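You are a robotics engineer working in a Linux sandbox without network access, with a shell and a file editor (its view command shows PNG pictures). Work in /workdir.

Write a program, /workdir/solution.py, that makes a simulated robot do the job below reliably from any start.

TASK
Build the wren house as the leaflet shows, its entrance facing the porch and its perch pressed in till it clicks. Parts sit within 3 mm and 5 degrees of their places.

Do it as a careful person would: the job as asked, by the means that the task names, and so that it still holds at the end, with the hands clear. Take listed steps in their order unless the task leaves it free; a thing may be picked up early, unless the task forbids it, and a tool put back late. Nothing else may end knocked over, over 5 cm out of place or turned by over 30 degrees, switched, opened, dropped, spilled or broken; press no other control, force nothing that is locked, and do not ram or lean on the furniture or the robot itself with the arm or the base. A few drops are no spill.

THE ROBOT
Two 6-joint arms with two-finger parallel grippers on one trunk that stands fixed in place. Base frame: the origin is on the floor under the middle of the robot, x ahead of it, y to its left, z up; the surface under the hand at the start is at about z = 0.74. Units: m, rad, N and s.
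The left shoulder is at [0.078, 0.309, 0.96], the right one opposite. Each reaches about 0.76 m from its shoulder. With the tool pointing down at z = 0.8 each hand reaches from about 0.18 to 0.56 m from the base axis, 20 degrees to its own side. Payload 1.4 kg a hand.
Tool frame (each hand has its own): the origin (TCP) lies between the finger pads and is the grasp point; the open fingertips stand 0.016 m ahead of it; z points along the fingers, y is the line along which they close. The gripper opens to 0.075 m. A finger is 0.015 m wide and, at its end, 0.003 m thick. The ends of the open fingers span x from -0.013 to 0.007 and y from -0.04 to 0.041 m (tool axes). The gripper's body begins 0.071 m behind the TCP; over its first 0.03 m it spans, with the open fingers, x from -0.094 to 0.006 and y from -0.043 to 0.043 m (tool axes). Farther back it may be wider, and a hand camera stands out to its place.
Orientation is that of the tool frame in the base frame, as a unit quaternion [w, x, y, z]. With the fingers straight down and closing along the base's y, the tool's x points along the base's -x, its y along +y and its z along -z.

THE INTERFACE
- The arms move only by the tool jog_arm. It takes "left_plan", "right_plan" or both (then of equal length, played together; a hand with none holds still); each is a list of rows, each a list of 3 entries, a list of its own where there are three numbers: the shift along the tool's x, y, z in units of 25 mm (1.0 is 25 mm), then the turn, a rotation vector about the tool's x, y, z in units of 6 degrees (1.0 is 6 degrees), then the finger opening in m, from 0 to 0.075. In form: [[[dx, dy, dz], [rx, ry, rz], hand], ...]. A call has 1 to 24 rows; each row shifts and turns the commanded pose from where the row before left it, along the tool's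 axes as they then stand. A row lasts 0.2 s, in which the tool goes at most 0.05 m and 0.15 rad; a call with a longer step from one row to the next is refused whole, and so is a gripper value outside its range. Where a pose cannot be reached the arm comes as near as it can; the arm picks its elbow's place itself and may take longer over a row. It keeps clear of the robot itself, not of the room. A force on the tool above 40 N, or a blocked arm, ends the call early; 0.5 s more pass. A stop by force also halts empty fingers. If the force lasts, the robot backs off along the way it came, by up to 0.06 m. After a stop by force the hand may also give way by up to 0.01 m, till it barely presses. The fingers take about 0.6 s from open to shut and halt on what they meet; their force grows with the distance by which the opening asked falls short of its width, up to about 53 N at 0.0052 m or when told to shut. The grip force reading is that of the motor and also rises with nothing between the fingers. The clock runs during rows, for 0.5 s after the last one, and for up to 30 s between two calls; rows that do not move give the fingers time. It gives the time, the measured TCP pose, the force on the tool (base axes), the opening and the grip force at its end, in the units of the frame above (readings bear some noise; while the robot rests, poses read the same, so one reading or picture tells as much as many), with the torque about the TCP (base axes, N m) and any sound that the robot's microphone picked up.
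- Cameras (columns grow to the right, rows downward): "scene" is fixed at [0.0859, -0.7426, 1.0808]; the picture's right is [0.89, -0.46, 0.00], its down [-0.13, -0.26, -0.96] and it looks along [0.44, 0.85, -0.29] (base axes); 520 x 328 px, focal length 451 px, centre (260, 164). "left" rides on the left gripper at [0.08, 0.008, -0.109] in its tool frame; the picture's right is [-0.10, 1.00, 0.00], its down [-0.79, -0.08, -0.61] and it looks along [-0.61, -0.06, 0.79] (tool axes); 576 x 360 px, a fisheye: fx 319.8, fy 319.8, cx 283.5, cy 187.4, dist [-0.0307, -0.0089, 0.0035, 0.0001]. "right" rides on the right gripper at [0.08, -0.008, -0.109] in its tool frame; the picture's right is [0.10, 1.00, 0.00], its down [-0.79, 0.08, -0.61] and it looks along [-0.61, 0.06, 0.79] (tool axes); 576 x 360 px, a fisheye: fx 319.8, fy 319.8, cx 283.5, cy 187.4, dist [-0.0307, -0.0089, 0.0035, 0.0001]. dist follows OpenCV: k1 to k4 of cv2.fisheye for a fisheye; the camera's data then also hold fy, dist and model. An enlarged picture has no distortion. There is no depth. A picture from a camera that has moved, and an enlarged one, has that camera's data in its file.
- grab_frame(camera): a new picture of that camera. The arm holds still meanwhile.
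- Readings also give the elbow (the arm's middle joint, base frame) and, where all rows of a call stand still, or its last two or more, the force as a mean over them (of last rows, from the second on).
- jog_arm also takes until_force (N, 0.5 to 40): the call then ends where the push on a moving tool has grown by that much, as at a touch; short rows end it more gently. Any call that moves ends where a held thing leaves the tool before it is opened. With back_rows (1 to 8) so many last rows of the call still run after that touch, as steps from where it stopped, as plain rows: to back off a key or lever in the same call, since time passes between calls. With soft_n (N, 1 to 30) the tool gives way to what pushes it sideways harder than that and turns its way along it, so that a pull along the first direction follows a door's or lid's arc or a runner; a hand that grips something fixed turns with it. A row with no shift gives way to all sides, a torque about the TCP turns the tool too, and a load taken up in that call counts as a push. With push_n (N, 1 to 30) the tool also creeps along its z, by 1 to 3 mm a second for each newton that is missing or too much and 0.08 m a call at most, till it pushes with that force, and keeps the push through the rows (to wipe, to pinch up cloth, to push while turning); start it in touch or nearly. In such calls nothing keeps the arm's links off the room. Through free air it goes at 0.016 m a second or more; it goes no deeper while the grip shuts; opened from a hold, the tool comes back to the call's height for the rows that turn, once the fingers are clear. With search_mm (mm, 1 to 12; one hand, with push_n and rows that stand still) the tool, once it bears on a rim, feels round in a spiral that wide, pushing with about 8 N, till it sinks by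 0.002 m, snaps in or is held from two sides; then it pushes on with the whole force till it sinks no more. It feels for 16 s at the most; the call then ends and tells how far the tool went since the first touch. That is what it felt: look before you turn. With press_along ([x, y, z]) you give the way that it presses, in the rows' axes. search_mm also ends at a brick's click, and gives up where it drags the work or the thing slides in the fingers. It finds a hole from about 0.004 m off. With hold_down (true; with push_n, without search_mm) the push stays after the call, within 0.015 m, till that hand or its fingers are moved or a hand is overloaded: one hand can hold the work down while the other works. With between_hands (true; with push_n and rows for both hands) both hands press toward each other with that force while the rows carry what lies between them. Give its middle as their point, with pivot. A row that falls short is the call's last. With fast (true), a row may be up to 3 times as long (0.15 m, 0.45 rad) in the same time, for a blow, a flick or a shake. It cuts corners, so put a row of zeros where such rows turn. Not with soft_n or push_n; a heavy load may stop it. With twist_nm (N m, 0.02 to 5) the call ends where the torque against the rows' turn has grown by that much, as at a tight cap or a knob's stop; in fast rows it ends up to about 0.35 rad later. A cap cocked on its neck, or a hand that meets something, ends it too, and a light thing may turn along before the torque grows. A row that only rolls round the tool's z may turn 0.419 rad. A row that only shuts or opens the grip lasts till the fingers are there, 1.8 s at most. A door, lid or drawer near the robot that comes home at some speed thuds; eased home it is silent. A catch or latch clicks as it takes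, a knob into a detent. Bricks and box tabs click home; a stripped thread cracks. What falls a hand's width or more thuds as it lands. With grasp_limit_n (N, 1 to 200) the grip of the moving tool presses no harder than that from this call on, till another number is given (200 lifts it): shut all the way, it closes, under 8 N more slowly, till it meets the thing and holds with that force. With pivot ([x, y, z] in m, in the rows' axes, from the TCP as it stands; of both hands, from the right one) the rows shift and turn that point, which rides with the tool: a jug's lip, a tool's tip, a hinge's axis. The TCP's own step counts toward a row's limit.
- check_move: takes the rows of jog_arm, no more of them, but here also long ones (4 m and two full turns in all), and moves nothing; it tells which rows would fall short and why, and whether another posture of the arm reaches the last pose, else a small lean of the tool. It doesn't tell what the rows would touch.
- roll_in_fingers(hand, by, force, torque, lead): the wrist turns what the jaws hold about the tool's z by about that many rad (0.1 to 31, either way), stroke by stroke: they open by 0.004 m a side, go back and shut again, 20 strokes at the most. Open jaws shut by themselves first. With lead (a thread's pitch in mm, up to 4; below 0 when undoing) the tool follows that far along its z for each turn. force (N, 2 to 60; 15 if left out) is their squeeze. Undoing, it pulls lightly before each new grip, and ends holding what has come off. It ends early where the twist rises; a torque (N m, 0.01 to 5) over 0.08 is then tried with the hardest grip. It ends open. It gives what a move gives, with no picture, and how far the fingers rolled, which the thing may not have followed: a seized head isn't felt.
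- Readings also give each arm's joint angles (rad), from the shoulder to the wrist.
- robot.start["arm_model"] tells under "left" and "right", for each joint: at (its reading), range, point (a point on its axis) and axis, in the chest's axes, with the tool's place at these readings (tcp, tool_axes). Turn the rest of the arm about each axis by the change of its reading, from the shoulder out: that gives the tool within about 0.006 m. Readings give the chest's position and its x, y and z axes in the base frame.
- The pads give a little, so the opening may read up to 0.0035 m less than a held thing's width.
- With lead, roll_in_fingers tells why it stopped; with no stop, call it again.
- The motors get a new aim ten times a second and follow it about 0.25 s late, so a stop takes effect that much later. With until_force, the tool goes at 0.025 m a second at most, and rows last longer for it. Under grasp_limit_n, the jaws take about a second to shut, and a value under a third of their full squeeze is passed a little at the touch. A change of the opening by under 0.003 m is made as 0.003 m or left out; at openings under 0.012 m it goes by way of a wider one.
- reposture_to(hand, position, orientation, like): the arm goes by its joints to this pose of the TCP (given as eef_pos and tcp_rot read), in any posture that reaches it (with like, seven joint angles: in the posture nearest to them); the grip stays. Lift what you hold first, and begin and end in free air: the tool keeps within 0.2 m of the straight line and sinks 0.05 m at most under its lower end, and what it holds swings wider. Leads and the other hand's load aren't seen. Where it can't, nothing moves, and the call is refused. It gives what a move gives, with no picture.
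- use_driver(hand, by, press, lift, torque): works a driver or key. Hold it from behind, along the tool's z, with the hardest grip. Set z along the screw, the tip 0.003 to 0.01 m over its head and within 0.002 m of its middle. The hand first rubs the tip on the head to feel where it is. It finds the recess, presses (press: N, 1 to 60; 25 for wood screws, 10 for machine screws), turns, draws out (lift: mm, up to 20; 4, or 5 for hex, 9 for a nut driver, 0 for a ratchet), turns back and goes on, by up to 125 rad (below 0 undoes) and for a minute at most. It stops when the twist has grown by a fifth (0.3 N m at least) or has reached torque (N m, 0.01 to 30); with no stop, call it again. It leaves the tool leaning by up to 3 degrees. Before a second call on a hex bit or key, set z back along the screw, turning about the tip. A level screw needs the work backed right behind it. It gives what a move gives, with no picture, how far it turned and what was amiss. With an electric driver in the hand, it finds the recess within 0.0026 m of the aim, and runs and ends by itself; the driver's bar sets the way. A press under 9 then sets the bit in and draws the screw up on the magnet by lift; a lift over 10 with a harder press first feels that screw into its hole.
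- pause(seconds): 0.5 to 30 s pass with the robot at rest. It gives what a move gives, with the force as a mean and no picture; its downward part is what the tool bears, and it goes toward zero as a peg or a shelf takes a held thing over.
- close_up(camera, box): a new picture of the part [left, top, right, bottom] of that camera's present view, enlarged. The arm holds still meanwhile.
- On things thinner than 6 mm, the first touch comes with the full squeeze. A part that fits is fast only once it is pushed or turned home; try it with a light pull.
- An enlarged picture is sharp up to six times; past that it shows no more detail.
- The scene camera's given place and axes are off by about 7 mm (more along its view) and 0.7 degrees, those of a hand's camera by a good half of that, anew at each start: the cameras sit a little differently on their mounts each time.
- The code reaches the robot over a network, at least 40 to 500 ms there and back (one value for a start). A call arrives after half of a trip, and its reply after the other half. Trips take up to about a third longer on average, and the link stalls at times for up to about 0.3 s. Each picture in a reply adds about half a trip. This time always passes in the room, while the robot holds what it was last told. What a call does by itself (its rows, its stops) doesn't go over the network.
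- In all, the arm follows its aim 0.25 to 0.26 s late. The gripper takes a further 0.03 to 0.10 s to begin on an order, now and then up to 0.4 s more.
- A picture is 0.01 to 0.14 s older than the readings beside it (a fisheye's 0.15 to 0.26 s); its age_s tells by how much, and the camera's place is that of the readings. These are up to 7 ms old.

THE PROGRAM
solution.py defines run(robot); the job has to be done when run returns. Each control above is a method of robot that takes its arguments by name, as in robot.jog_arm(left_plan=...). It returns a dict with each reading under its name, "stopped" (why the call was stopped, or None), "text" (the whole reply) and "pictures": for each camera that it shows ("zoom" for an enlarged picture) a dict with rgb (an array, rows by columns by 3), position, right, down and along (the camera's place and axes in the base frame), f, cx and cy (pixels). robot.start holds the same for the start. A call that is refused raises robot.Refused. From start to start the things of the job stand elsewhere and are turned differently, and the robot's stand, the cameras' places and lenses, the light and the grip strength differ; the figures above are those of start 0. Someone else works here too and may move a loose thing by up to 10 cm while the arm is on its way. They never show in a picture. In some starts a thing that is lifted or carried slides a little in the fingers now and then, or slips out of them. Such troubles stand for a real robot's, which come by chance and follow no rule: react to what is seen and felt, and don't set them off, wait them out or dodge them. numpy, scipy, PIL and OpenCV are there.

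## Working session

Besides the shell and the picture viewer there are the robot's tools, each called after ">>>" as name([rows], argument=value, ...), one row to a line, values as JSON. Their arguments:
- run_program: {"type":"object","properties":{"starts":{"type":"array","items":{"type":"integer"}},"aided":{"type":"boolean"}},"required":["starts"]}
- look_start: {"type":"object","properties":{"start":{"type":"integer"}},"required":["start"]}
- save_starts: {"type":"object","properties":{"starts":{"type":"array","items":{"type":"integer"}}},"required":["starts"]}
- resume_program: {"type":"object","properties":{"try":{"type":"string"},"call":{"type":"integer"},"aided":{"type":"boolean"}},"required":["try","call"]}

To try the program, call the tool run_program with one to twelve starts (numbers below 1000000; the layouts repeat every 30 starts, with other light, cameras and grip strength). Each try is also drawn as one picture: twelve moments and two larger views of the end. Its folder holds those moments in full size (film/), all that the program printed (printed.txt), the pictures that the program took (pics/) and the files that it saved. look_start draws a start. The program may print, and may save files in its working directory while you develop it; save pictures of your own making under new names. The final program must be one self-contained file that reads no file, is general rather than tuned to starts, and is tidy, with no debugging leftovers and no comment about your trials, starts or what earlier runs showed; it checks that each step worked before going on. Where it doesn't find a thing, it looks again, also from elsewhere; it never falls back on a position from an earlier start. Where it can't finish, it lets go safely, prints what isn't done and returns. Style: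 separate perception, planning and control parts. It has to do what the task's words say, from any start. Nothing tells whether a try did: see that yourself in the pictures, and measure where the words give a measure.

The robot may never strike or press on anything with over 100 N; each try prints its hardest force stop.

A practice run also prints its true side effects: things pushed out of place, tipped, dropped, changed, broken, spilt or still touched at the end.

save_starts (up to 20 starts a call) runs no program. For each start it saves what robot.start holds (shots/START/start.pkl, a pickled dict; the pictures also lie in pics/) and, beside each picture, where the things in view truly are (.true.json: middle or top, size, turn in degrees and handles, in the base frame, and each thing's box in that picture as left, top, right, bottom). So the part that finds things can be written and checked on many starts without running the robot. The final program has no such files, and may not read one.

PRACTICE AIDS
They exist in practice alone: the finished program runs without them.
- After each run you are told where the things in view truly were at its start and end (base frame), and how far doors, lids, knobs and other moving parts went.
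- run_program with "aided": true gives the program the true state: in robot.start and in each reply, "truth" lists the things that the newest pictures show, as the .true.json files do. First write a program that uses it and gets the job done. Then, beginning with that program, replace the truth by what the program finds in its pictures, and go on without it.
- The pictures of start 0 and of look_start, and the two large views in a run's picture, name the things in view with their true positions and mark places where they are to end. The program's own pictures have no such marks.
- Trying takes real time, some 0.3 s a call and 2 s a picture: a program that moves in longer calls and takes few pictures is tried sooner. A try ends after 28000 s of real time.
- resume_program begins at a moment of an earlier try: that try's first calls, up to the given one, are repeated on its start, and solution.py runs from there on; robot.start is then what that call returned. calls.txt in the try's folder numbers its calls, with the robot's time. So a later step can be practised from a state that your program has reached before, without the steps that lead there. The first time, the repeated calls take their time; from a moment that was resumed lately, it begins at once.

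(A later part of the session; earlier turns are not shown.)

```bash
cd /workdir/src; cat d_scene.py
```

```text
from c_vision import *
from e_reach import *

# ======================================================================================================================
# Perception: where the things and the hands truly are
# ======================================================================================================================


SLIPS = [shift(z=11 + slid) @ turn("y", turned) @ shift(z=-11) for slid in (0, 8) for turned in (-10, 10, -24, 24)]


class Thing:
    """A thing of the job. local is its pose in the frame of what it is on: None, another thing, or a hand's name.

    A missing thing is no longer at that pose, or has not been found yet.
    """

    def __init__(self, shape, on=None, local=None):
        self.shape, self.on, self.local, self.missing, self.rows = shape, on, local, local is None, None

    @property
    def held(self):
        return self.on in HANDS


class Scene:
    """One Kalman filter for the errors of both arms' readings and for the poses of the things.

    An arm's error has five parts: joint offsets, sag under the arm's weight, a small wander that is forgotten as
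    the arm moves on, a shift of its base, and a twist of its tool.
    """

    OFFSET, SAG, WANDER, BASE, TOOL = slice(0, 6), slice(6, 12), slice(12, 18), slice(18, 21), slice(21, 27)
    USUAL_SAG = np.radians([0, 0.1, 0.15, 1.0, 1.0, 0])
    ARM_DOUBT = np.r_[np.radians([1.5, 1.5, 1.5, 2.5, 2.5, 2.5]), np.radians([0, 0.15, 0.2, 0.6, 0.6, 0]),
                      np.radians([0.06, 0.06, 0.08, 0.15, 0.15, 0.15]), np.array([2, 2, 4]) * MM,
                      np.array([1.5, 1.5, 1.5]) * MM, np.radians([0.4, 0.4, 0.4])]
    SIGHT_DOUBT = doubt(0.15, 0.08)
    SURPRISE = 40.0

    def __init__(self, arms, mounts, lenses):
        self.arms, self.mounts, self.lenses = arms, dict(mounts), lenses
        self.house, self.rack, self.tray, self.leaflet = (Thing(shape) for shape in (FLOOR, RACK, TRAY, LEAFLET))
        self.parts = [Thing(shape, self.rack, slot) for shape, slot in RACK_SLOTS]
        self.parts += [Thing(shape) for shape in (PANEL, PANEL, BEAM, PERCH)]
        self.things = [self.house, self.rack, self.tray, self.leaflet] + self.parts
        self.things += [Thing(BLOCK, self.tray, BLOCK_SPOT), Thing(BORDER, self.tray, SAME)]
        size = len(self.ARM_DOUBT)
        self.arm_rows = {hand: np.arange(size) + k * size for k, hand in enumerate(HANDS)}
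        for k, thing in enumerate(self.things):
            thing.rows = np.arange(6) + 2 * size + 6 * k
        self.covariance = np.diag(np.r_[self.ARM_DOUBT, self.ARM_DOUBT, np.ones(6 * len(self.things))] ** 2)
        self.errors = {hand: np.zeros(size) for hand in HANDS}
        for errors in self.errors.values():
            errors[self.SAG] = self.USUAL_SAG
        self.q, self.gap = {}, {}

    # ---- the arms

    def bias(self, hand, q):
        e = self.errors[hand]
        return e[self.OFFSET] + e[self.WANDER] + e[self.SAG] * self.arms[hand].sag(q)

    def tool(self, hand, q=None):
        """The true pose of a tool when its joints read q."""
        q, e = self.q[hand] if q is None else q, self.errors[hand]
        return pose(None, e[self.BASE]) @ self.arms[hand].forward(q + self.bias(hand, q)) @ twist(e[self.TOOL])

    def posture(self, hand, tools):
        e = self.errors[hand]
        return self.arms[hand].inverse(pose(None, -e[self.BASE]) @ tools @ inv(twist(e[self.TOOL])))

    def angles(self, hand, tools):
        """The readings at which a tool truly has these poses."""
        true = self.posture(hand, tools)[0]
        return true - self.bias(hand, true - self.bias(hand, true))

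    def margin(self, hand, tools):
        """About how many degrees these poses of a tool leave to the ends of its arm's joints."""
        arm, (true, bend) = self.arms[hand], self.posture(hand, tools)
        read = true - self.bias(hand, Kinematics.WORKING)
        return np.degrees(np.min([arm.margin(read), arm.margin(true) + 0.03, bend], axis=0))

    def arm_moved(self, hand, q):
        if hand in self.q:
            kept = np.exp(-np.linalg.norm(q - self.q[hand]) / 0.4)
            rows = self.arm_rows[hand][self.WANDER]
            self.errors[hand][self.WANDER] *= kept
            self.covariance[rows] *= kept
            self.covariance[:, rows] *= kept
            self.covariance[rows, rows] += (1 - kept ** 2) * self.ARM_DOUBT[self.WANDER] ** 2
        self.q[hand] = q

    def _tool_slopes(self, hand):
        """How the twist of a tool changes with each of its arm's errors."""
        q, arm = self.q[hand], self.arms[hand]
        true = q + self.bias(hand, q)
        T = arm.forward(true)
        joints = np.array([twist_of(D) for D in inv(T) @ arm.forward(true + 1e-6 * np.eye(6))]).T / 1e-6
        return np.c_[joints, joints * arm.sag(q), joints, np.r_[T[:3, :3].T, np.zeros((3, 3))], np.eye(6)]

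    def place_views(self, views):
        for view in views:
            view.tool = self.tool(view.hand, view.q)
            view.camera = view.tool @ self.mounts[view.hand]

    def find_fingers(self, view):
        """Measures how a camera sits on its hand from a picture of the open fingers; tells whether that worked."""
        group, given = [(view.fingers, SAME)], inv(self.mounts[view.hand])
        view.camera, view.tool = SAME, None
        fit = Fit([view], group, align_by_colour(view, group, given, 5.5), doubt(8, 0.4), reach=24, prior=given)
        if fit.share > 0.75:
            self.mounts[view.hand] = inv(fit.pose)
        return fit.share > 0.75

    # ---- the things

    def where(self, thing):
        if thing.on is None or thing.local is None:
            return thing.local
        frame = self.tool(thing.on) if thing.held else self.where(thing.on)
        return None if frame is None else frame @ thing.local

    def load(self, hand):
        return next((thing for thing in self.things if thing.on == hand), None)

    def root(self, thing):
        return thing.on if isinstance(thing.on, Thing) else thing

    def group(self, thing):
        return [(thing.shape, SAME)] + [(other.shape, other.local) for other in self.things if other.on is thing]

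    def bodies(self, *but):
        """(shape, pose) of all things whose place is known, but for these and what is on them."""
        found = [(thing.shape, self.where(thing)) for thing in self.things
                 if not any(other is thing or other is thing.on for other in but if other is not None)]
        return [(shape, T) for shape, T in found if T is not None]

    def put(self, thing, on, T, covariance):
        """Gives a thing a new pose T in the base frame and forgets how it was tied to other estimates."""
        thing.on, thing.local, thing.missing = on, SAME, False
        thing.local = inv(self.where(thing)) @ T
        self.covariance[thing.rows] = 0
        self.covariance[:, thing.rows] = 0
        self.covariance[np.ix_(thing.rows, thing.rows)] = covariance

    def attach(self, part, place):
        part.on, part.local = self.house, place

    def lose(self, thing):
        if thing.local is not None:
            self.put(thing, None, self.where(thing), doubt(50, 30))
        thing.missing = True

    def drop(self, thing):
        """A thing has fallen out of a hand; till it is found it is taken to lie straight below."""
        T = self.where(thing)
        fall = apply(T, thing.shape.skin)[:, 2].min() - self.support(T[:3, 3]) * MM
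        self.put(thing, None, pose(None, (0, 0, -max(fall, 0))) @ T, doubt(50, 30))
        thing.missing = True

    def grasp(self, thing, hand, grip):
        """The fingers have shut on a thing, with the tool near the pose grip in its frame, and squared it between them."""
        off = twist_of(inv(self.tool(hand)) @ self.where(thing) @ grip) * [1, 0, 1, 0, 1, 0]
        self.put(thing, hand, self.tool(hand) @ twist(off) @ inv(grip), np.zeros((6, 6)))
        self.loosen_load(hand, 1.2, 0.7)

    def loosen_house(self, mm):
        """Allows for the house's having been pushed by about so many mm."""
        self.covariance[np.ix_(self.house.rows, self.house.rows)] += doubt((mm, mm, 0), (0, 0, mm / 2))

    def loosen_load(self, hand, mm, across=0.1):
        """Allows for a load's having slid and turned between the pads by about so many mm, and a little across them."""
        load = self.load(hand)
        C = carry_over(load.local)
        self.covariance[np.ix_(load.rows, load.rows)] += C @ doubt((mm, across, mm), (across, 1.7 * mm, across)) @ C.T

    def _sight_slopes(self, hand, thing):
        """How a thing's twist, as a hand's camera sees it, changes with each number in the filter."""
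        H = np.zeros((6, len(self.covariance)))
        H[:, thing.rows] = np.eye(6)
        T = self.where(thing)
        for arm, sign in ((hand, -1), (thing.on, 1)):
            if arm in HANDS:
                H[:, self.arm_rows[arm]] += sign * carry_over(inv(self.tool(arm)) @ T) @ self._tool_slopes(arm)
        return H

    def sight_doubt(self, hand, thing):
        H = self._sight_slopes(hand, thing)
        return H @ self.covariance @ H.T + self.SIGHT_DOUBT

    def _weigh(self, hand, thing, fit):
        """The twist from a thing's expected pose to its likeliest one after a fit, and how surprising that is."""
        stiffness = np.linalg.inv(self.sight_doubt(hand, thing))
        seen = twist_of(inv(self.where(thing)) @ fit.pose)
        x = np.linalg.solve(stiffness + fit.information, fit.information @ seen + fit.pull)
        return x, x @ stiffness @ x + (x - seen) @ fit.information @ (x - seen) - 2 * fit.pull @ (x - seen)

    def _update(self, hand, thing, fit):
        H, stiffness = self._sight_slopes(hand, thing), np.linalg.inv(self.sight_doubt(hand, thing))
        gain = self.covariance @ H.T @ stiffness
        change = gain @ self._weigh(hand, thing, fit)[0]
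        self.covariance -= gain @ (np.linalg.inv(stiffness) - np.linalg.inv(stiffness + fit.information)) @ gain.T
        self.covariance = (self.covariance + self.covariance.T) / 2
        for arm in HANDS:
            self.errors[arm] += change[self.arm_rows[arm]]
        for other in self.things:
            if other.local is not None and self.root(other) is other:
                other.local = other.local @ twist(change[other.rows])

    def _accept(self, hand, thing, fit):
        """Takes a fit into the filter: as the thing where it was, else as lying elsewhere, else as at any angle."""
        if not thing.missing and self._weigh(hand, thing, fit)[1] < self.SURPRISE:
            return self._update(hand, thing, fit)
        T = None if thing.held else self.resting_pose(thing, fit.pose)
        if T is not None:
            self.put(thing, None, T, level_doubt(T, (30, 30, 0.3), (0.15, 0.15, 15)))
        if T is None or self._weigh(hand, thing, fit)[1] > self.SURPRISE:
            self.put(thing, thing.on, fit.pose, doubt(10, 6))
        self._update(hand, thing, fit)

    def support(self, point):
        """The height in mm of what lies under a point: the house's floor, the tray, the rack or the bench."""
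        for thing in (self.house, self.tray, self.rack):
            if thing.local is not None and not thing.held:
                local = apply(inv(thing.local), point)
                tops = [c[:, 2].max() for c in thing.shape.corners if ((local > c.min(0)) & (local < c.max(0)))[:2].all()]
                if tops:
                    return BENCH + (RESTS[thing.shape][0][2, 3] + max(tops)) / MM
        return TRAY_TOP if self.tray.local is None else BENCH

    def free_places(self, shape):
        taken = [part.local[:3, 3] for part in self.parts if part.on is self.house and part.shape is shape]
        return [place for place in PLACES[shape] if not any(np.allclose(place[:3, 3], spot) for spot in taken)]

    def sockets(self, thing):
        """The poses in which a part could sit in the rack, in its block or in the house."""
        if thing not in self.parts:
            return []
        filled = [part.local for part in self.parts if part.on is self.rack]
        sockets = [(self.house, place) for place in self.free_places(thing.shape)]
        sockets += [(self.rack, slot) for shape, slot in RACK_SLOTS if shape is thing.shape and not any(slot is T for T in filled)]
        sockets += [(self.tray, BLOCK_SPOT @ IN_BLOCK)] * (thing.shape is PERCH)
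        return [self.where(base) @ T for base, T in sockets if not base.missing]

    def resting_pose(self, thing, T):
        """The pose near T in which a thing would sit in a socket or lie squarely on what is under it, if there is one."""
        for socket in self.sockets(thing):
            if max(apart(socket, T)) < 5:
                return socket
        for rest in RESTS[thing.shape]:
            up = T[:3, :3] @ rest[2, :3]
            if thing.shape is PERCH:
                up = np.cross(T[:3, 0], np.cross((0, 0, 1), T[:3, 0]))
            if up[2] > np.cos(np.radians(10)):
                height = self.support(apply(T, thing.shape.middle)) if thing in self.parts else BENCH
                return pose(rot(np.cross(up, [0, 0, 1])) @ T[:3, :3], np.r_[T[:2, 3], rest[2, 3] + height * MM])
        return None

    def _fit(self, views, thing, guess, covariance):
        lever = thing.shape.radius * np.sqrt(np.trace(covariance[3:, 3:]))
        pixels = np.sqrt(np.trace(covariance[:3, :3]) + lever ** 2) * views[0].f[0] / np.linalg.norm(
            apply(guess, thing.shape.middle) - views[0].camera[:3, 3])
        return Fit(views, self.group(thing), guess, covariance, self.blinds(views[0].hand, thing), np.clip(2 * pixels, 7, 24))

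    def blinds(self, hand, thing):
        """The bodies that may hide a thing from a hand's camera, but for that hand itself."""
        other = OTHER[hand]
        tool, (_, joints, axes) = self.tool(other), self.arms[other].links(self.q[other] + self.bias(other, self.q[other]))
        return self.bodies(thing) + [(hand_shape(round(self.gap[other], 3)), tool), (WRIST, tool), (FOREARM, pose(axes[1], joints[2]))]

    def promise(self, hand, tool, part):
        """The information on a part's pose against the house that a hand's camera would give from a tool pose."""
        lens = self.lenses[hand]
        lens.tool, lens.camera, lens.fingers = tool, tool @ self.mounts[hand], hand_shape(round(self.gap[hand], 3))
        of_part, of_house = (np.linalg.inv(Outline(lens, self.group(thing), self.where(thing), self.blinds(hand, thing)).promise()
                                           + np.linalg.inv(doubt(20, 20))) for thing in (part, self.house))
        C = carry_over(inv(self.where(self.house)) @ self.where(part))
        return np.linalg.inv(of_part + C @ of_house @ C.T + self.SIGHT_DOUBT)

    def _begin(self, views):
        self.arm_moved(views[0].hand, views[0].q)
        self.place_views(views)

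    def sight(self, views, thing, twins=False):
        """Measures a thing near where it is expected, in views from one camera pose. Gives the fit, or None."""
        thing = self.root(thing)
        if thing.missing:
            return None
        self._begin(views)
        hand, expected = views[0].hand, self.where(thing)
        slack = doubt(1.5, 1) if thing.held else level_doubt(expected, (2, 2, 0.3), (0.2, 0.2, 1.5))
        covariance = self.sight_doubt(hand, thing) + slack
        guesses = [expected] + (twin_poses(thing.shape, expected) if twins else [])
        fit = best_fit(self._fit(views, thing, guess, covariance) for guess in guesses)
        if fit.share < 0.75:
            guesses = [align_by_colour(views[0], self.group(thing), expected, 12, self.blinds(hand, thing))]
            guesses += [self.tool(thing.on) @ slip @ thing.local for slip in SLIPS if thing.held and fit.share < 0.6]
            other = best_fit(self._fit(views, thing, guess, covariance + doubt(3, 3)) for guess in guesses)
            fit = best_fit([fit, other]) if other.share > fit.share + 0.1 else fit
        vague = np.trace(covariance[:3, :3]) > (6 * MM) ** 2 and not thing.held
        oddness = 1 if vague else np.clip(self._weigh(hand, thing, fit)[1] / 15 - 1, 0, 1)
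        if fit.share < 0.45 + oddness * (0.15 if fit.count > 150 else 0.3) or fit.count < 25 + 20 * oddness:
            return None
        self._accept(hand, thing, fit)
        return fit

    def _lying(self, view, thing, rests):
        """The best good fit of a thing anywhere in a view, lying in one of these ways, or None."""
        group = self.group(thing)
        anchor, S = group[-1] if thing is self.rack else group[0]
        alike = ("wood", "orange") if anchor is PERCH else (anchor.main_colour,)
        known = [(shape, T) for shape, T in self.bodies(thing) if shape.main_colour in alike or shape is LEAFLET]
        step, guesses, masked = anchor.radius / 10, [], view.covered(known)
        solid = [body for body in known if body[0] is not BORDER]
        for rest in rests:
            rest = shift(z=BENCH if thing in (self.house, self.rack) else TRAY_TOP - 3) @ rest
            middle = apply(rest @ S, anchor.middle)
            spots = coloured_spots(view, anchor.main_colour, middle[2], step, masked)
            if anchor is PERCH:
                spots = spots[cdist(spots, [near.local[:2, 3] for near in (thing, self.tray) if near.local is not None]).min(1) < 0.25]
            if len(spots) > 12:
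                rest = pose(None, -middle * [1, 1, 0]) @ rest
                headings = np.arange(0, 180 if thing.shape in (FLOOR, PANEL, BEAM) else 360, 12)
                guesses += guess_poses([view], group, rest, spots, headings, step, 6 if anchor is PERCH else 3, solid)
        fits = [self._fit([view], thing, T, level_doubt(T, (1.5 * step / MM, 1.5 * step / MM, 6), (2, 2, 8))) for T in guesses]
        fit = best_fit(fit for fit in fits if view.filling(anchor, fit.pose @ S, masked) > 0.35)
        if fit is None or fit.share < 0.4:
            return None
        fit = best_fit([fit] + [self._fit([view], thing, T, level_doubt(T, 6, (2, 2, 4))) for T in twin_poses(thing.shape, fit.pose)])
        contour = (~Outline(view, group, fit.pose, whole=True).crease).sum()
        return fit if fit.share > 0.65 and fit.count > 0.45 * contour else None

    def _seated(self, view, thing, socket):
        """The fit of a part in one of its sockets, if that is a good one; else None.

        The perch is hard to tell from its block, but the block shows a dark hole without it.
        """
        fit = self._fit([view], thing, socket, doubt(2, 1.5))
        if thing.shape is not PERCH or socket[2, 0] > -0.9:
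            return fit if fit.share > 0.75 and fit.count > 40 else None
        top = apply(socket, np.mgrid[0:1, -12:13:3, -12:13:3].reshape(3, -1).T * MM)
        light = sample(view.rgb, view.project(apply(inv(view.camera), top))[None])[0].max(1)
        return fit if view.shows(top, self.bodies(thing)).all() and light.min() > 0.4 * np.median(light) and fit.share > 0.5 else None

    def search(self, views, thing, rests, sockets=()):
        """Looks for a thing in each of the views: in these sockets, then all over, lying in one of these ways.
        Gives the best fit, or None."""
        self.place_views(views)
        fit = (best_fit(self._seated(view, thing, socket) for view in views for socket in sockets)
               or best_fit(self._lying(view, thing, rests) for view in views))
        if fit is not None:
            self._begin([fit.outlines[0].view])
            self._accept(fit.outlines[0].view.hand, thing, fit)
        return fit

    def search_wide(self, views, thing, middle, spread, headings, step):
        """Looks for the tray or the leaflet round a spot, in views from several poses, none of which may show all of it."""
        self.place_views(views)
        spots = middle + np.mgrid[-spread:spread:step, -spread:spread:step].reshape(2, -1).T
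        guesses = guess_poses(views, [(thing.shape, SAME)], shift(z=BENCH) @ RESTS[thing.shape][0], spots,
                              range(*headings, 6), step, 3, self.bodies(thing))
        fits = [Fit(views, self.group(thing), G, level_doubt(G, (15, 15, 1), (0.3, 0.3, 5)), self.bodies(thing), reach=24)
                for T in guesses for G in [T] + twin_poses(thing.shape, T)]
        fit = max(fits, key=lambda f: f.count, default=None)
        if fit is None or fit.share < 0.3 or fit.count < 30:
            return None
        self.put(thing, None, fit.pose, level_doubt(fit.pose, (3, 3, 0.5), (0.2, 0.2, 1)))
        return fit

    def take_stock(self, views):
        """Finds all the things in views from several poses: first those that show how the arms err."""
        present, roof = dict(self.q), [part for part in self.parts if part.shape in (PANEL, BEAM)]
        left, right = ([view for view in views if view.hand == hand] for hand in HANDS)

        def measure(thing, first):
            fit = self.search(first, thing, RESTS[thing.shape][:1]) if thing.missing else None
            for view in first + [view for view in views if view not in first]:
                if fit is None or view is not fit.outlines[0].view:
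                    self.sight([view], thing)

        measure(self.house, right + left)
        measure(self.rack, left)
        for part in roof:
            measure(part, right)
        spots = [part.local[:2, 3] for part in roof if not part.missing]
        if spots and self.tray.missing:
            self.search_wide(right, self.tray, np.mean(spots, axis=0), 0.12, (0, 180), 0.012)
        if self.leaflet.missing:
            self.search_wide(views, self.leaflet, np.array([0.66, 0.05]), 0.26, (-120, -59), 0.02)
        if not self.tray.missing:
            measure(self.tray, right)
            perch = self.parts[-1]
            if perch.missing:
                self.search(right, perch, RESTS[PERCH], self.sockets(perch)[-1:])
        for hand, q in present.items():
            self.arm_moved(hand, q)


def best_fit(fits):
    return max((fit for fit in fits if fit is not None), key=lambda fit: fit.merit, default=None)


def level_doubt(T, mm, degrees):
    """doubt, with the figures given along the base's axes, for a thing at T."""
    turned = np.kron(np.eye(2), T[:3, :3].T)
    return turned @ doubt(mm, degrees) @ turned.T


def twin_poses(shape, T):
    """The poses in which a shape looks much, but not quite, as at T."""
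    middle = pose(None, shape.middle)
    turns = {FLOOR: (90, 180, 270), PANEL: (180,), PERCH: (180,), TRAY: (180,)}.get(shape, ())
    return [T @ middle @ turn("z", a) @ inv(middle) for a in turns]
```

```bash
cd /workdir/src; cat e_reach.py; cat g_control.py
```

```text
from b_parts import *

# ======================================================================================================================
# Planning: what an arm can reach and what it would touch
# ======================================================================================================================


class Kinematics:
    """One arm (a yaw, three pitches, a swing and a roll) in closed form, for arrays of poses or of angles."""

    JOINTS = [0, 1, 3, 4, 5, 6]
    SQUARE = np.array([0, 0, np.pi / 2, np.pi / 2, np.pi / 2, 0])
    WORKING = np.array([0, 0.7, 1.3, 1.0, np.pi / 2, 0])
    SOFTNESS = np.radians([0.3, 0.33, 0.38, 5.6, 5.6, 5.6])  # per N m

    def __init__(self, start, hand):
        model = start["arm_model"][hand]
        at, points, axes = (np.array(model[key])[self.JOINTS] for key in ("at", "point", "axis"))
        self.lo, self.hi = np.array(model["range"])[self.JOINTS].T
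        T = pose(None, start["chest position"])
        for i, change in enumerate(self.SQUARE - at):
            R = rot(unit(axes[i]) * change)
            T, points[i], axes[i] = T @ pose(R, points[i] - R @ points[i]), apply(T, points[i]), T[:3, :3] @ axes[i]
        self.sign = np.sign([axes[0, 2], 1, 1, 1, -axes[4, 0], -axes[5, 2]])
        self.base = np.array([points[0, 0], points[0, 1], points[1, 2]])
        self.offset = points[1, 0] - points[0, 0]
        self.upper = points[2, 2] - points[1, 2]
        self.fore = (points[3] - points[2]) * [1, 0, 1]
        self.drop = points[3, 2] - points[4, 2]
        self.tcp = DOWN[:3, :3] @ (apply(T, model["tcp"]) - [points[5, 0], points[5, 1], points[4, 2]]) * [1, 0, 1]

    def links(self, q):
        """The tool's pose; the places of the shoulder, the elbow and the two wrist joints; the links' axes."""
        a = (np.asarray(q) - self.SQUARE) * self.sign
        yaw = spin(2, a[..., 0])
        axes = [yaw @ spin(1, a[..., 1:k].sum(-1)) for k in (2, 3, 4)]
        points = [self.base + self.offset * yaw[..., 0]]
        for R, link in zip(axes, ([0, 0, self.upper], self.fore, [0, 0, -self.drop])):
            points.append(points[-1] + R @ np.asarray(link, float))
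        T = np.zeros(a.shape[:-1] + (4, 4))
        T[..., :3, :3] = axes[2] @ spin(0, -a[..., 4]) @ spin(2, -a[..., 5]) @ DOWN[:3, :3]
        T[..., :3, 3], T[..., 3, 3] = points[-1] + T[..., :3, :3] @ self.tcp, 1
        return T, points, axes

    def forward(self, q):
        return self.links(q)[0]

    def inverse(self, T):
        """The joint angles, and how far the elbow is from straight: below 0 where the pose is out of reach."""
        wrist = T[..., :3, 3] - T[..., :3, :3] @ self.tcp - self.base
        yaw = np.arctan2(wrist[..., 1], wrist[..., 0])
        R = spin(2, -yaw) @ T[..., :3, :3] @ DOWN[:3, :3]
        pitch = np.arctan2(R[..., 0, 2], R[..., 2, 2])
        swing = np.arcsin(np.clip(R[..., 1, 2], -1, 1))
        roll = -np.arctan2(R[..., 1, 0], R[..., 1, 1])
        r = np.hypot(wrist[..., 0], wrist[..., 1]) - self.offset + self.drop * np.sin(pitch)
        z = wrist[..., 2] + self.drop * np.cos(pitch)
        fore = np.linalg.norm(self.fore)
        bend = (r * r + z * z - self.upper ** 2 - fore ** 2) / (2 * self.upper * fore)
        elbow = np.arccos(np.clip(bend, -1, 1))
        shoulder = np.arctan2(r, z) - np.arctan2(fore * np.sin(elbow), self.upper + fore * np.cos(elbow))
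        elbow = elbow - np.arctan2(self.fore[0], self.fore[2])
        q = np.stack([yaw, shoulder, elbow, pitch - shoulder - elbow, swing, roll], -1) * self.sign + self.SQUARE
        return q, 2 * (1 - bend)

    def margin(self, q):
        return np.minimum(q - self.lo, self.hi - q).min(-1)

    def sag(self, q):
        """The torques (N m) of the arm's own weight on its joints, roughly."""
        T, points, axes = self.links(q)
        weights = [(9.8, 1, (points[0] + points[1]) / 2), (10.8, 2, (points[1] + 2 * points[2]) / 3),
                   (3.9, 3, points[3]), (6.9, 4, T[..., :3, 3] + T[..., :3, :3] @ [-0.04, 0, -0.1])]
        hinges = [axes[0][..., 1]] * 3 + [-axes[2][..., 0]]
        torques = np.zeros(np.shape(q))
        for joint, (hinge, point) in enumerate(zip(hinges, points), 1):
            for weight, last, centre in weights:
                if joint <= last:
                    lever = centre - point
                    torques[..., joint] += weight * (lever[..., 0] * hinge[..., 1] - lever[..., 1] * hinge[..., 0])
        return torques * self.sign

    def give(self, q, point, force):
        """The offsets of the joints' commands with which a point, given in the tool's frame, pushes with that force."""
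        places = apply(self.forward(q + 1e-6 * np.eye(7, 6)), [point])[:, 0]
        return self.SOFTNESS * ((places[:6] - places[6]) @ force) / 1e-6

    def spheres(self, q):
        """Centres and radii of spheres round the links from the shoulder to the wrist."""
        _, (shoulder, elbow, knuckle, wrist), (_, fore, drop) = self.links(q)
        centres = [shoulder + (elbow - shoulder) * s for s in (0, 0.25, 0.5, 0.75, 1)]
        centres += [knuckle - fore[..., 0] * s for s in (0.24, 0.18, 0.12, 0.06, 0)]
        centres += [wrist + drop[..., 0] * s for s in (0, 0.065)]
        return np.stack(centres, -2), np.array([50] * 6 + [42] * 4 + [40, 48]) * MM


def hand_spheres():
    """Spheres round the hand: centres with the fingers shut, radii with room to spare, and their finger's side."""
    rows = []
    for side in (-1, 1):
        for z in (16, 12, 6, -2, -12, -24, -36, -48, -61):
            back, thick = (np.interp(-z, -FINGER[:, 0], FINGER[:, k]) for k in (1, 2))
            spare = np.interp(-z, (-6, 60), (1.2, 4))
            for x in np.linspace(back, 6, 2 + int((6 - back) / (10 + 3 * spare))):
                rows += [(x, side * (spare - 1.2), z, spare, side), (x, side * thick, z, spare, side)]
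    rows += [(x, y, -83, 17, 0) for x in (-86, -58, -30, -2) for y in (-38, 0, 38)]
    rows += [(-44, 0, -125, 38, 0), (0, 0, -112, 12, 0), (25, 0, -112, 12, 0), (50, 0, -112, 13, 0), (82, 0, -112, 25, 0)]
    rows = np.array(rows, float)
    return rows[:, :3] * MM, rows[:, 3] * MM, rows[:, 4]


HAND_CENTRES, HAND_RADII, HAND_SIDES = hand_spheres()


def hand_centres(tools, gaps):
    opened = np.multiply.outer(np.broadcast_to(gaps, len(tools)) / 2, np.outer(HAND_SIDES, (0, 1, 0)))
    return apply(tools, HAND_CENTRES + opened)


def clearance(centres, radii, bodies, cap=0.02):
    """For each row of spheres, its least distance to the bodies, a list of (shape, pose), up to cap."""
    radii = np.broadcast_to(radii, centres.shape[1])
    least = np.full(len(centres), cap)
    lo, hi = (centres - radii[:, None]).min(1) - cap, (centres + radii[:, None]).max(1) + cap
    for shape, T in bodies:
        corners = apply(T, np.vstack(shape.corners))
        near = np.flatnonzero(((lo < corners.max(0)) & (hi > corners.min(0))).all(1))
        local = apply(inv(T), centres[near])
        outside = np.linalg.norm(local - np.clip(local, shape.lo, shape.hi), axis=2)
        row, column = np.nonzero(outside < radii + cap)
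        if len(row):
            inside = np.min([(local[row, column] @ p[:, :3].T + p[:, 3]).max(1) for p in shape.solids], axis=0)
            distance = np.where(outside[row, column] > 0, np.maximum(inside, outside[row, column]), inside)
            np.minimum.at(least, near[row], distance - radii[column])
    return least


class Grips:
    """The ways to take a part: the tool's poses in its frame, the widths held, the openings before, and costs."""

    def __init__(self, shape, rows):
        tools, widths, openings, costs = (np.array(column) for column in zip(*rows))
        if len(LIKE_TURNS[shape]) == 1:
            tools = np.concatenate([tools, [self.flipped(T) for T in tools]])
            widths, openings, costs = (np.tile(a, 2) for a in (widths, openings, costs))
        self.tools, self.widths, self.openings, self.costs = tools, widths * MM, openings * MM, costs
        if shape is not FLOOR:
            keep = clearance(hand_centres(tools, self.widths + 3 * MM), HAND_RADII, [(shape, SAME)]) > 0
            self.tools, self.widths, self.openings, self.costs = (
                a[keep] for a in (self.tools, self.widths, self.openings, self.costs))

    @staticmethod
    def flipped(T):
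        """The same grip with the camera on the other side."""
        touch = apply(T, (0, 0, 0.011)) * [1, 1, 0]
        return pose(None, touch) @ turn("z", 180) @ pose(None, -touch) @ T


def pinch(x, y, tip, heading, tilt):
    """The tool from above, its pads at x, y and its lowest point at the height tip; tilt raises the camera's side."""
    T = turn("z", heading) @ DOWN @ turn("y", tilt)
    ends = apply(T, np.array([(6, 0, 16), (-5, 0, 16), (-8.5, 0, 12)]) * MM)
    return pose(T[:3, :3], np.array([x, y, tip]) * MM - np.r_[apply(T, (0, 0, 0.011))[:2], ends[:, 2].min()])


def grip_table():
    def lean(tilt):
        return 0.3 * (tilt / 40) ** 2

    def board(spots):
        return [(pinch(x, 0, tip, 0, t), 10, 34, lean(t) + abs(x) / 60) for x, tip in spots for t in range(-60, 46, 15)]

    gable = board([(0, 99), (-24, 93), (24, 93), (-42, 72), (42, 72)])
    gable += [(pinch(0, 0, RIDGE + 1.6, 90, t), 6, 26, 1.2 + lean(t)) for t in (-35, -25, -15)]
    tilts = (-45, -35, -25, -12, 0, 12, 24, 34)
    panel = [(pinch(x, 0, 10.3, 0, t), 14, 34, lean(t) + abs(x) / 80) for x in (-22, -4, 8) for t in tilts]
    panel += [(pinch(-9, 0, 10.3, 90, t), 60, 75, 0.5 + lean(t)) for t in tilts[:-1]]
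    beam = [(pinch(0, y, 9, 90, t), 46, 64, lean(t) + abs(y) / 80) for y in (-25, 0, 25) for t in tilts]
    perch = [(pinch(-17, 0, -4.4, 180, t), 12, 26, lean(t - 35)) for t in (26, 32, 37, 45, 52)]
    perch += [(pinch(x, 0, -4.4, heading, t), 12, opening, extra + lean(t)) for heading in (0, 180) for t in (-40, -20, 0)
              for x, opening, extra in ((-17, 26, 0.3), (-7, 20, 0.8), (-29, 20, 0.8))]
    perch += [(pinch(-13.5, 0, -4.4, heading, t), 45, 56, 1 + lean(t)) for heading in (90, -90) for t in (-35, -20, 0)]
    floor = [(pinch(x, y, -12, heading, t), width, width + 7.5, lean(2 * t) + extra)
             for x, y, heading, width, extra in ((-65.25, 0, 90, 19.5, 0), (65.25, 0, 90, 19.5, 0),
                                                 (0, 62.75, 0, 14.5, 0), (0, -77.75, 0, 44.5, 0.1))
             for t in (-35, -20, 0)]
    table = {PLAIN: gable, ENTRANCE: gable, WALL: board([(0, 66), (-24, 66), (24, 66)]), PANEL: panel, BEAM: beam,
             PERCH: perch, FLOOR: floor}
    return {shape: Grips(shape, rows) for shape, rows in table.items()}


def finished_house(*but):
    """(shape, pose) of the floor and of all that goes on it but for these shapes, in the floor's frame."""
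    return [(FLOOR, SAME)] + [(shape, place) for shape in PLACES if shape not in but for place in PLACES[shape]]


def backing_poses():
    """Tool poses, in the floor's frame, with the shut fingers just behind the plain gable, opposite the perch."""
    tools = np.array([shift(0, 57, PERCH_HEIGHT) @ turn("z", swing) @ turn("x", 90 + slant) @ turn("z", roll) @ shift(z=-16)
                      for swing in (-50, -25, 0, 25, 50) for slant in (20, 32, 44, 56) for roll in range(0, 360, 30)])
    back = shift(y=5) @ tools
    ground = [(FURNITURE[1][0], shift(-500, 0, -BENCH - 18))]
    return tools[clearance(hand_centres(back, 0.0), HAND_RADII, finished_house() + ground) > 0]


GRIPS, BACKINGS = grip_table(), backing_poses()
from f_plan import *

# ======================================================================================================================
# Control: the arms, the fingers and the cameras
# ======================================================================================================================

OPEN, SHUT = 0.075, 0.0
FINGER_BOX = [118, 60, 458, 330]


def read_pose(reply, hand):
    w, x, y, z = reply[hand + "_tcp_rot"]
    return pose(Rotation.from_quat([x, y, z, w]).as_matrix(), reply[hand + "_eef_pos"])


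class Drive:
    """The lost motion in an arm's joints: friction holds a motor back from its command, and play a link from its
    motor, whose angle is read."""

    FRICTION = np.radians([0.05, 0.17, 0.08, 0.23, 0.3, 0.22])
    PLAY = np.radians([0.15, 0.04, 0.01, 0.01, 0.04, 0.03])

    def __init__(self, reading):
        self.reading, self.drag, self.slack = reading, np.zeros(6), np.zeros(6)

    @property
    def angles(self):
        return self.reading - self.slack

    def steps(self, path):
        """The steps of the command that take the links along a path of angles."""
        steps, lost = np.diff(np.vstack([self.angles, path]), axis=0), self.drag + self.slack
        for step in steps:
            more = (np.sign(step) * (self.FRICTION + self.PLAY) - lost) * np.minimum(np.abs(step) / np.radians(0.04), 1)
            lost += more
            step += more
        return steps

    def note(self, reading, steps=()):
        """Takes in a reading and the steps that the command has made since the last one."""
        motions = np.zeros((len(steps) + 1, 6))
        for motion, step in zip(motions, steps):
            drag = np.clip(self.drag + step, -self.FRICTION, self.FRICTION)
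            motion[:], self.drag = step - (drag - self.drag), drag
        surplus, shares = reading - self.reading - motions.sum(0), np.abs(motions) + 1e-9
        for motion in motions + surplus * shares / shares.sum(0):
            self.slack = np.clip(self.slack + motion, -self.PLAY, self.PLAY)
        self.reading, self.drag = reading, np.clip(self.drag - surplus / 2, -self.FRICTION, self.FRICTION)


class Control:
    """Talks to the robot and passes its readings on to the scene. The poses that it is given are true ones."""

    def __init__(self, robot):
        self.robot, start = robot, robot.start
        self.mounts = {hand: inv(read_pose(start, hand)) @ camera_of(start["pictures"][hand]) for hand in HANDS}
        lenses = {hand: View(start["pictures"][hand], (0, 0), hand, None, OPEN) for hand in HANDS}
        self.scene = Scene({hand: Kinematics(start, hand) for hand in HANDS}, self.mounts, lenses)
        self.first_pictures = {hand: [start["pictures"][hand]] for hand in HANDS}
        self.casts, self.clicked = {}, False
        self.openings = {hand: float(np.clip(start[hand + "_finger_gap"], SHUT, OPEN)) for hand in HANDS}
        self.drives = {hand: Drive(self.scene.arms[hand].inverse(read_pose(start, hand))[0]) for hand in HANDS}
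        self._note(start, {})

    def _note(self, reply, steps):
        self.reply = reply
        self._listen(reply)
        for hand, drive in self.drives.items():
            drive.note(self.scene.arms[hand].inverse(read_pose(reply, hand))[0], steps.get(hand, ()))
            if reply.get("stopped"):
                drive.drag[:] = 0
            self.scene.arm_moved(hand, drive.angles)
            self.scene.gap[hand] = max(reply[hand + "_finger_gap"], 0.0)

    def _listen(self, reply):
        self.clicked = self.clicked or bool(re.search("heard:.*(snap|click)", reply.get("text", "")))

    def jog(self, commands, **options):
        """One call, which takes the command of each hand named from the first of its joint angles through the others."""
        plans = {}
        for hand, angles in commands.items():
            tools = self.scene.arms[hand].forward(angles)
            twists = np.array([twist_of(step) for step in inv(tools[:-1]) @ tools[1:]]).round(7)
            plans[hand + "_plan"] = [[(x[:3] / 0.025).tolist(), (x[3:] / np.radians(6)).tolist(), self.openings[hand]] for x in twists]
        try:
            reply = self.robot.jog_arm(**plans, **options)
        except self.robot.Refused as refusal:
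            raise Setback(f"a move was refused: {refusal}")
        self._note(reply, {} if reply["stopped"] else {hand: np.diff(angles, axis=0) for hand, angles in commands.items()})
        self._check_loads()
        return not reply["stopped"]

    def _play(self, hand, path, **options):
        """Takes an arm along a path of joint angles, one set for each row; tells whether it ran through."""
        drive = self.drives[hand]
        steps = drive.steps(path)
        return all(self.jog({hand: np.cumsum(np.vstack([drive.reading, steps[first:first + 24]]), axis=0)}, **options)
                   for first in range(0, len(steps), 24))

    def _check_loads(self):
        for hand in HANDS:
            load = self.scene.load(hand)
            if load is not None and self.openings[hand] == SHUT and self.scene.gap[hand] < 0.003:
                self.scene.drop(load)
                raise Setback(f"the {load.shape.name} slipped out of the fingers")

    def follow(self, hand, way):
        """Goes along a route, easing into and out of each of its legs."""
        arm, path = self.scene.arms[hand], []
        longest = np.array([0.03 if self.scene.load(hand) else 0.04, 0.13])
        for a, b in zip(way, way[1:]):
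            tools = arm.forward(np.linspace(a, b, 13))
            steps = np.array([twist_of(step) for step in inv(tools[:-1]) @ tools[1:]]).reshape(-1, 2, 3)
            rows = 12 * (np.linalg.norm(steps, axis=2) / longest).max()
            count = np.arange(1, int(np.ceil(rows)) + 3)
            shares = np.minimum(np.minimum(count, count[::-1]), 3)
            path += list(a + np.cumsum(shares)[:, None] / shares.sum() * (b - a))
        if not self._play(hand, path + path[-1:]):
            raise Setback(f"the {hand} arm was stopped on its way: {self.reply['stopped']}")

    def line(self, hand, tools, step):
        """Joint readings on straight lines through these poses of a tool, at most step apart."""
        now = self.scene.tool(hand)
        poses = []
        for T in tools:
            poses += list(between(now, T, int(max(travel(now, T) / step, apart(now, T)[1] / 6)) + 1))
            now = T
        if self.scene.margin(hand, np.array(poses)).min() < 0.3:
            raise Setback("a straight move is out of reach")
        return self.scene.angles(hand, np.array(poses))

    def move(self, hand, *tools, step=0.012, **options):
        """Goes straight to one pose after another; tells whether nothing stopped it."""
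        path = list(self.line(hand, tools, step))
        return self._play(hand, path + path[-1:], **options)

    def settle(self, hand, tool, miss, tolerance):
        """Goes straight to a pose and corrects till miss() is within the tolerance, or nearly so after some tries."""
        for count in range(10):
            if not self.move(hand, tool) or "out of reach" in self.reply["text"]:
                raise Setback(f"the {hand} hand does not get to where it should")
            if miss() < tolerance * (1 + count ** 2 / 30):
                break

    def fingers(self, hand, opening):
        opening = float(min(opening, OPEN))
        if opening != self.openings[hand]:
            self.openings[hand] = opening
            self._play(hand, [self.scene.q[hand]])

    def box_round(self, hand, points):
        """The part of a hand's picture that shows these points, or None if that is most of it."""
        lens = self.scene.lenses[hand]
        pixels = lens.project(apply(inv(self.scene.tool(hand) @ self.scene.mounts[hand]), points))
        half = np.maximum((pixels.max(0) - pixels.min(0)).max() / 2 + 30, 90)
        if 2 * half > lens.size[1] - 20:
            return None
        middle = np.clip((pixels.max(0) + pixels.min(0)) / 2, half, lens.size - half)
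        return [int(v) for v in np.r_[middle - half, middle + half]]

    def look(self, hand, box=None):
        """A view from a hand's camera, whole or of that box."""
        reply = self.robot.grab_frame(camera=hand) if box is None else self.robot.close_up(camera=hand, box=box)
        self._listen(reply)
        picture = reply["pictures"][hand if box is None else "zoom"]
        if len(self.first_pictures[hand]) < 4:
            self.first_pictures[hand].append(picture)
            self.casts[hand] = colour_cast(self.first_pictures[hand])
        self.drives[hand].note(self.scene.arms[hand].inverse(camera_of(picture) @ inv(self.mounts[hand]))[0])
        self.scene.arm_moved(hand, self.drives[hand].angles)
        return View(picture, self.casts[hand], hand, self.scene.q[hand], self.scene.gap[hand])


class Squeeze:
    """Hands that push by the softness of their joints, each at a point of its tool's frame and in a direction."""

    def __init__(self, control, pushes):
        self.control, self.newtons = control, 0
        self.rests = {hand: control.drives[hand].reading for hand in pushes}
        self.gives = {hand: control.scene.arms[hand].give(self.rests[hand], *push) for hand, push in pushes.items()}

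    def _commands(self, forces):
        return {hand: rest + np.multiply.outer(forces, self.gives[hand]) for hand, rest in self.rests.items()}

    def _jog(self, commands):
        if not self.control.jog(commands):
            self.newtons = 0
            if not self.control.clicked:
                raise Setback(f"a push was stopped: {self.control.reply['stopped']}")

    def to(self, newtons):
        """Raises the force smoothly."""
        forces = np.r_[np.linspace(self.newtons, newtons, 2 + int((newtons - self.newtons) / 3)), newtons, newtons]
        self.newtons = newtons
        self._jog(self._commands(forces))

    def stir(self, hand, offsets):
        """Keeps up the force while one hand is led through these offsets, which begin and end with none."""
        scene = self.control.scene
        angles = scene.angles(hand, np.array([pose(None, offset) @ scene.tool(hand) for offset in offsets]))
        angles += self._commands(self.newtons)[hand] - angles[0]
        for first in range(0, len(angles) - 1, 24):
            self._jog({hand: angles[first:first + 25]})

    def ease(self):
        """Takes the force away, leaving the hands where they have got to."""
        if self.newtons:
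            self._jog({hand: np.linspace(command, self.control.drives[hand].reading, 2 + int(self.newtons / 3))
                       for hand, command in self._commands(self.newtons).items()})
```

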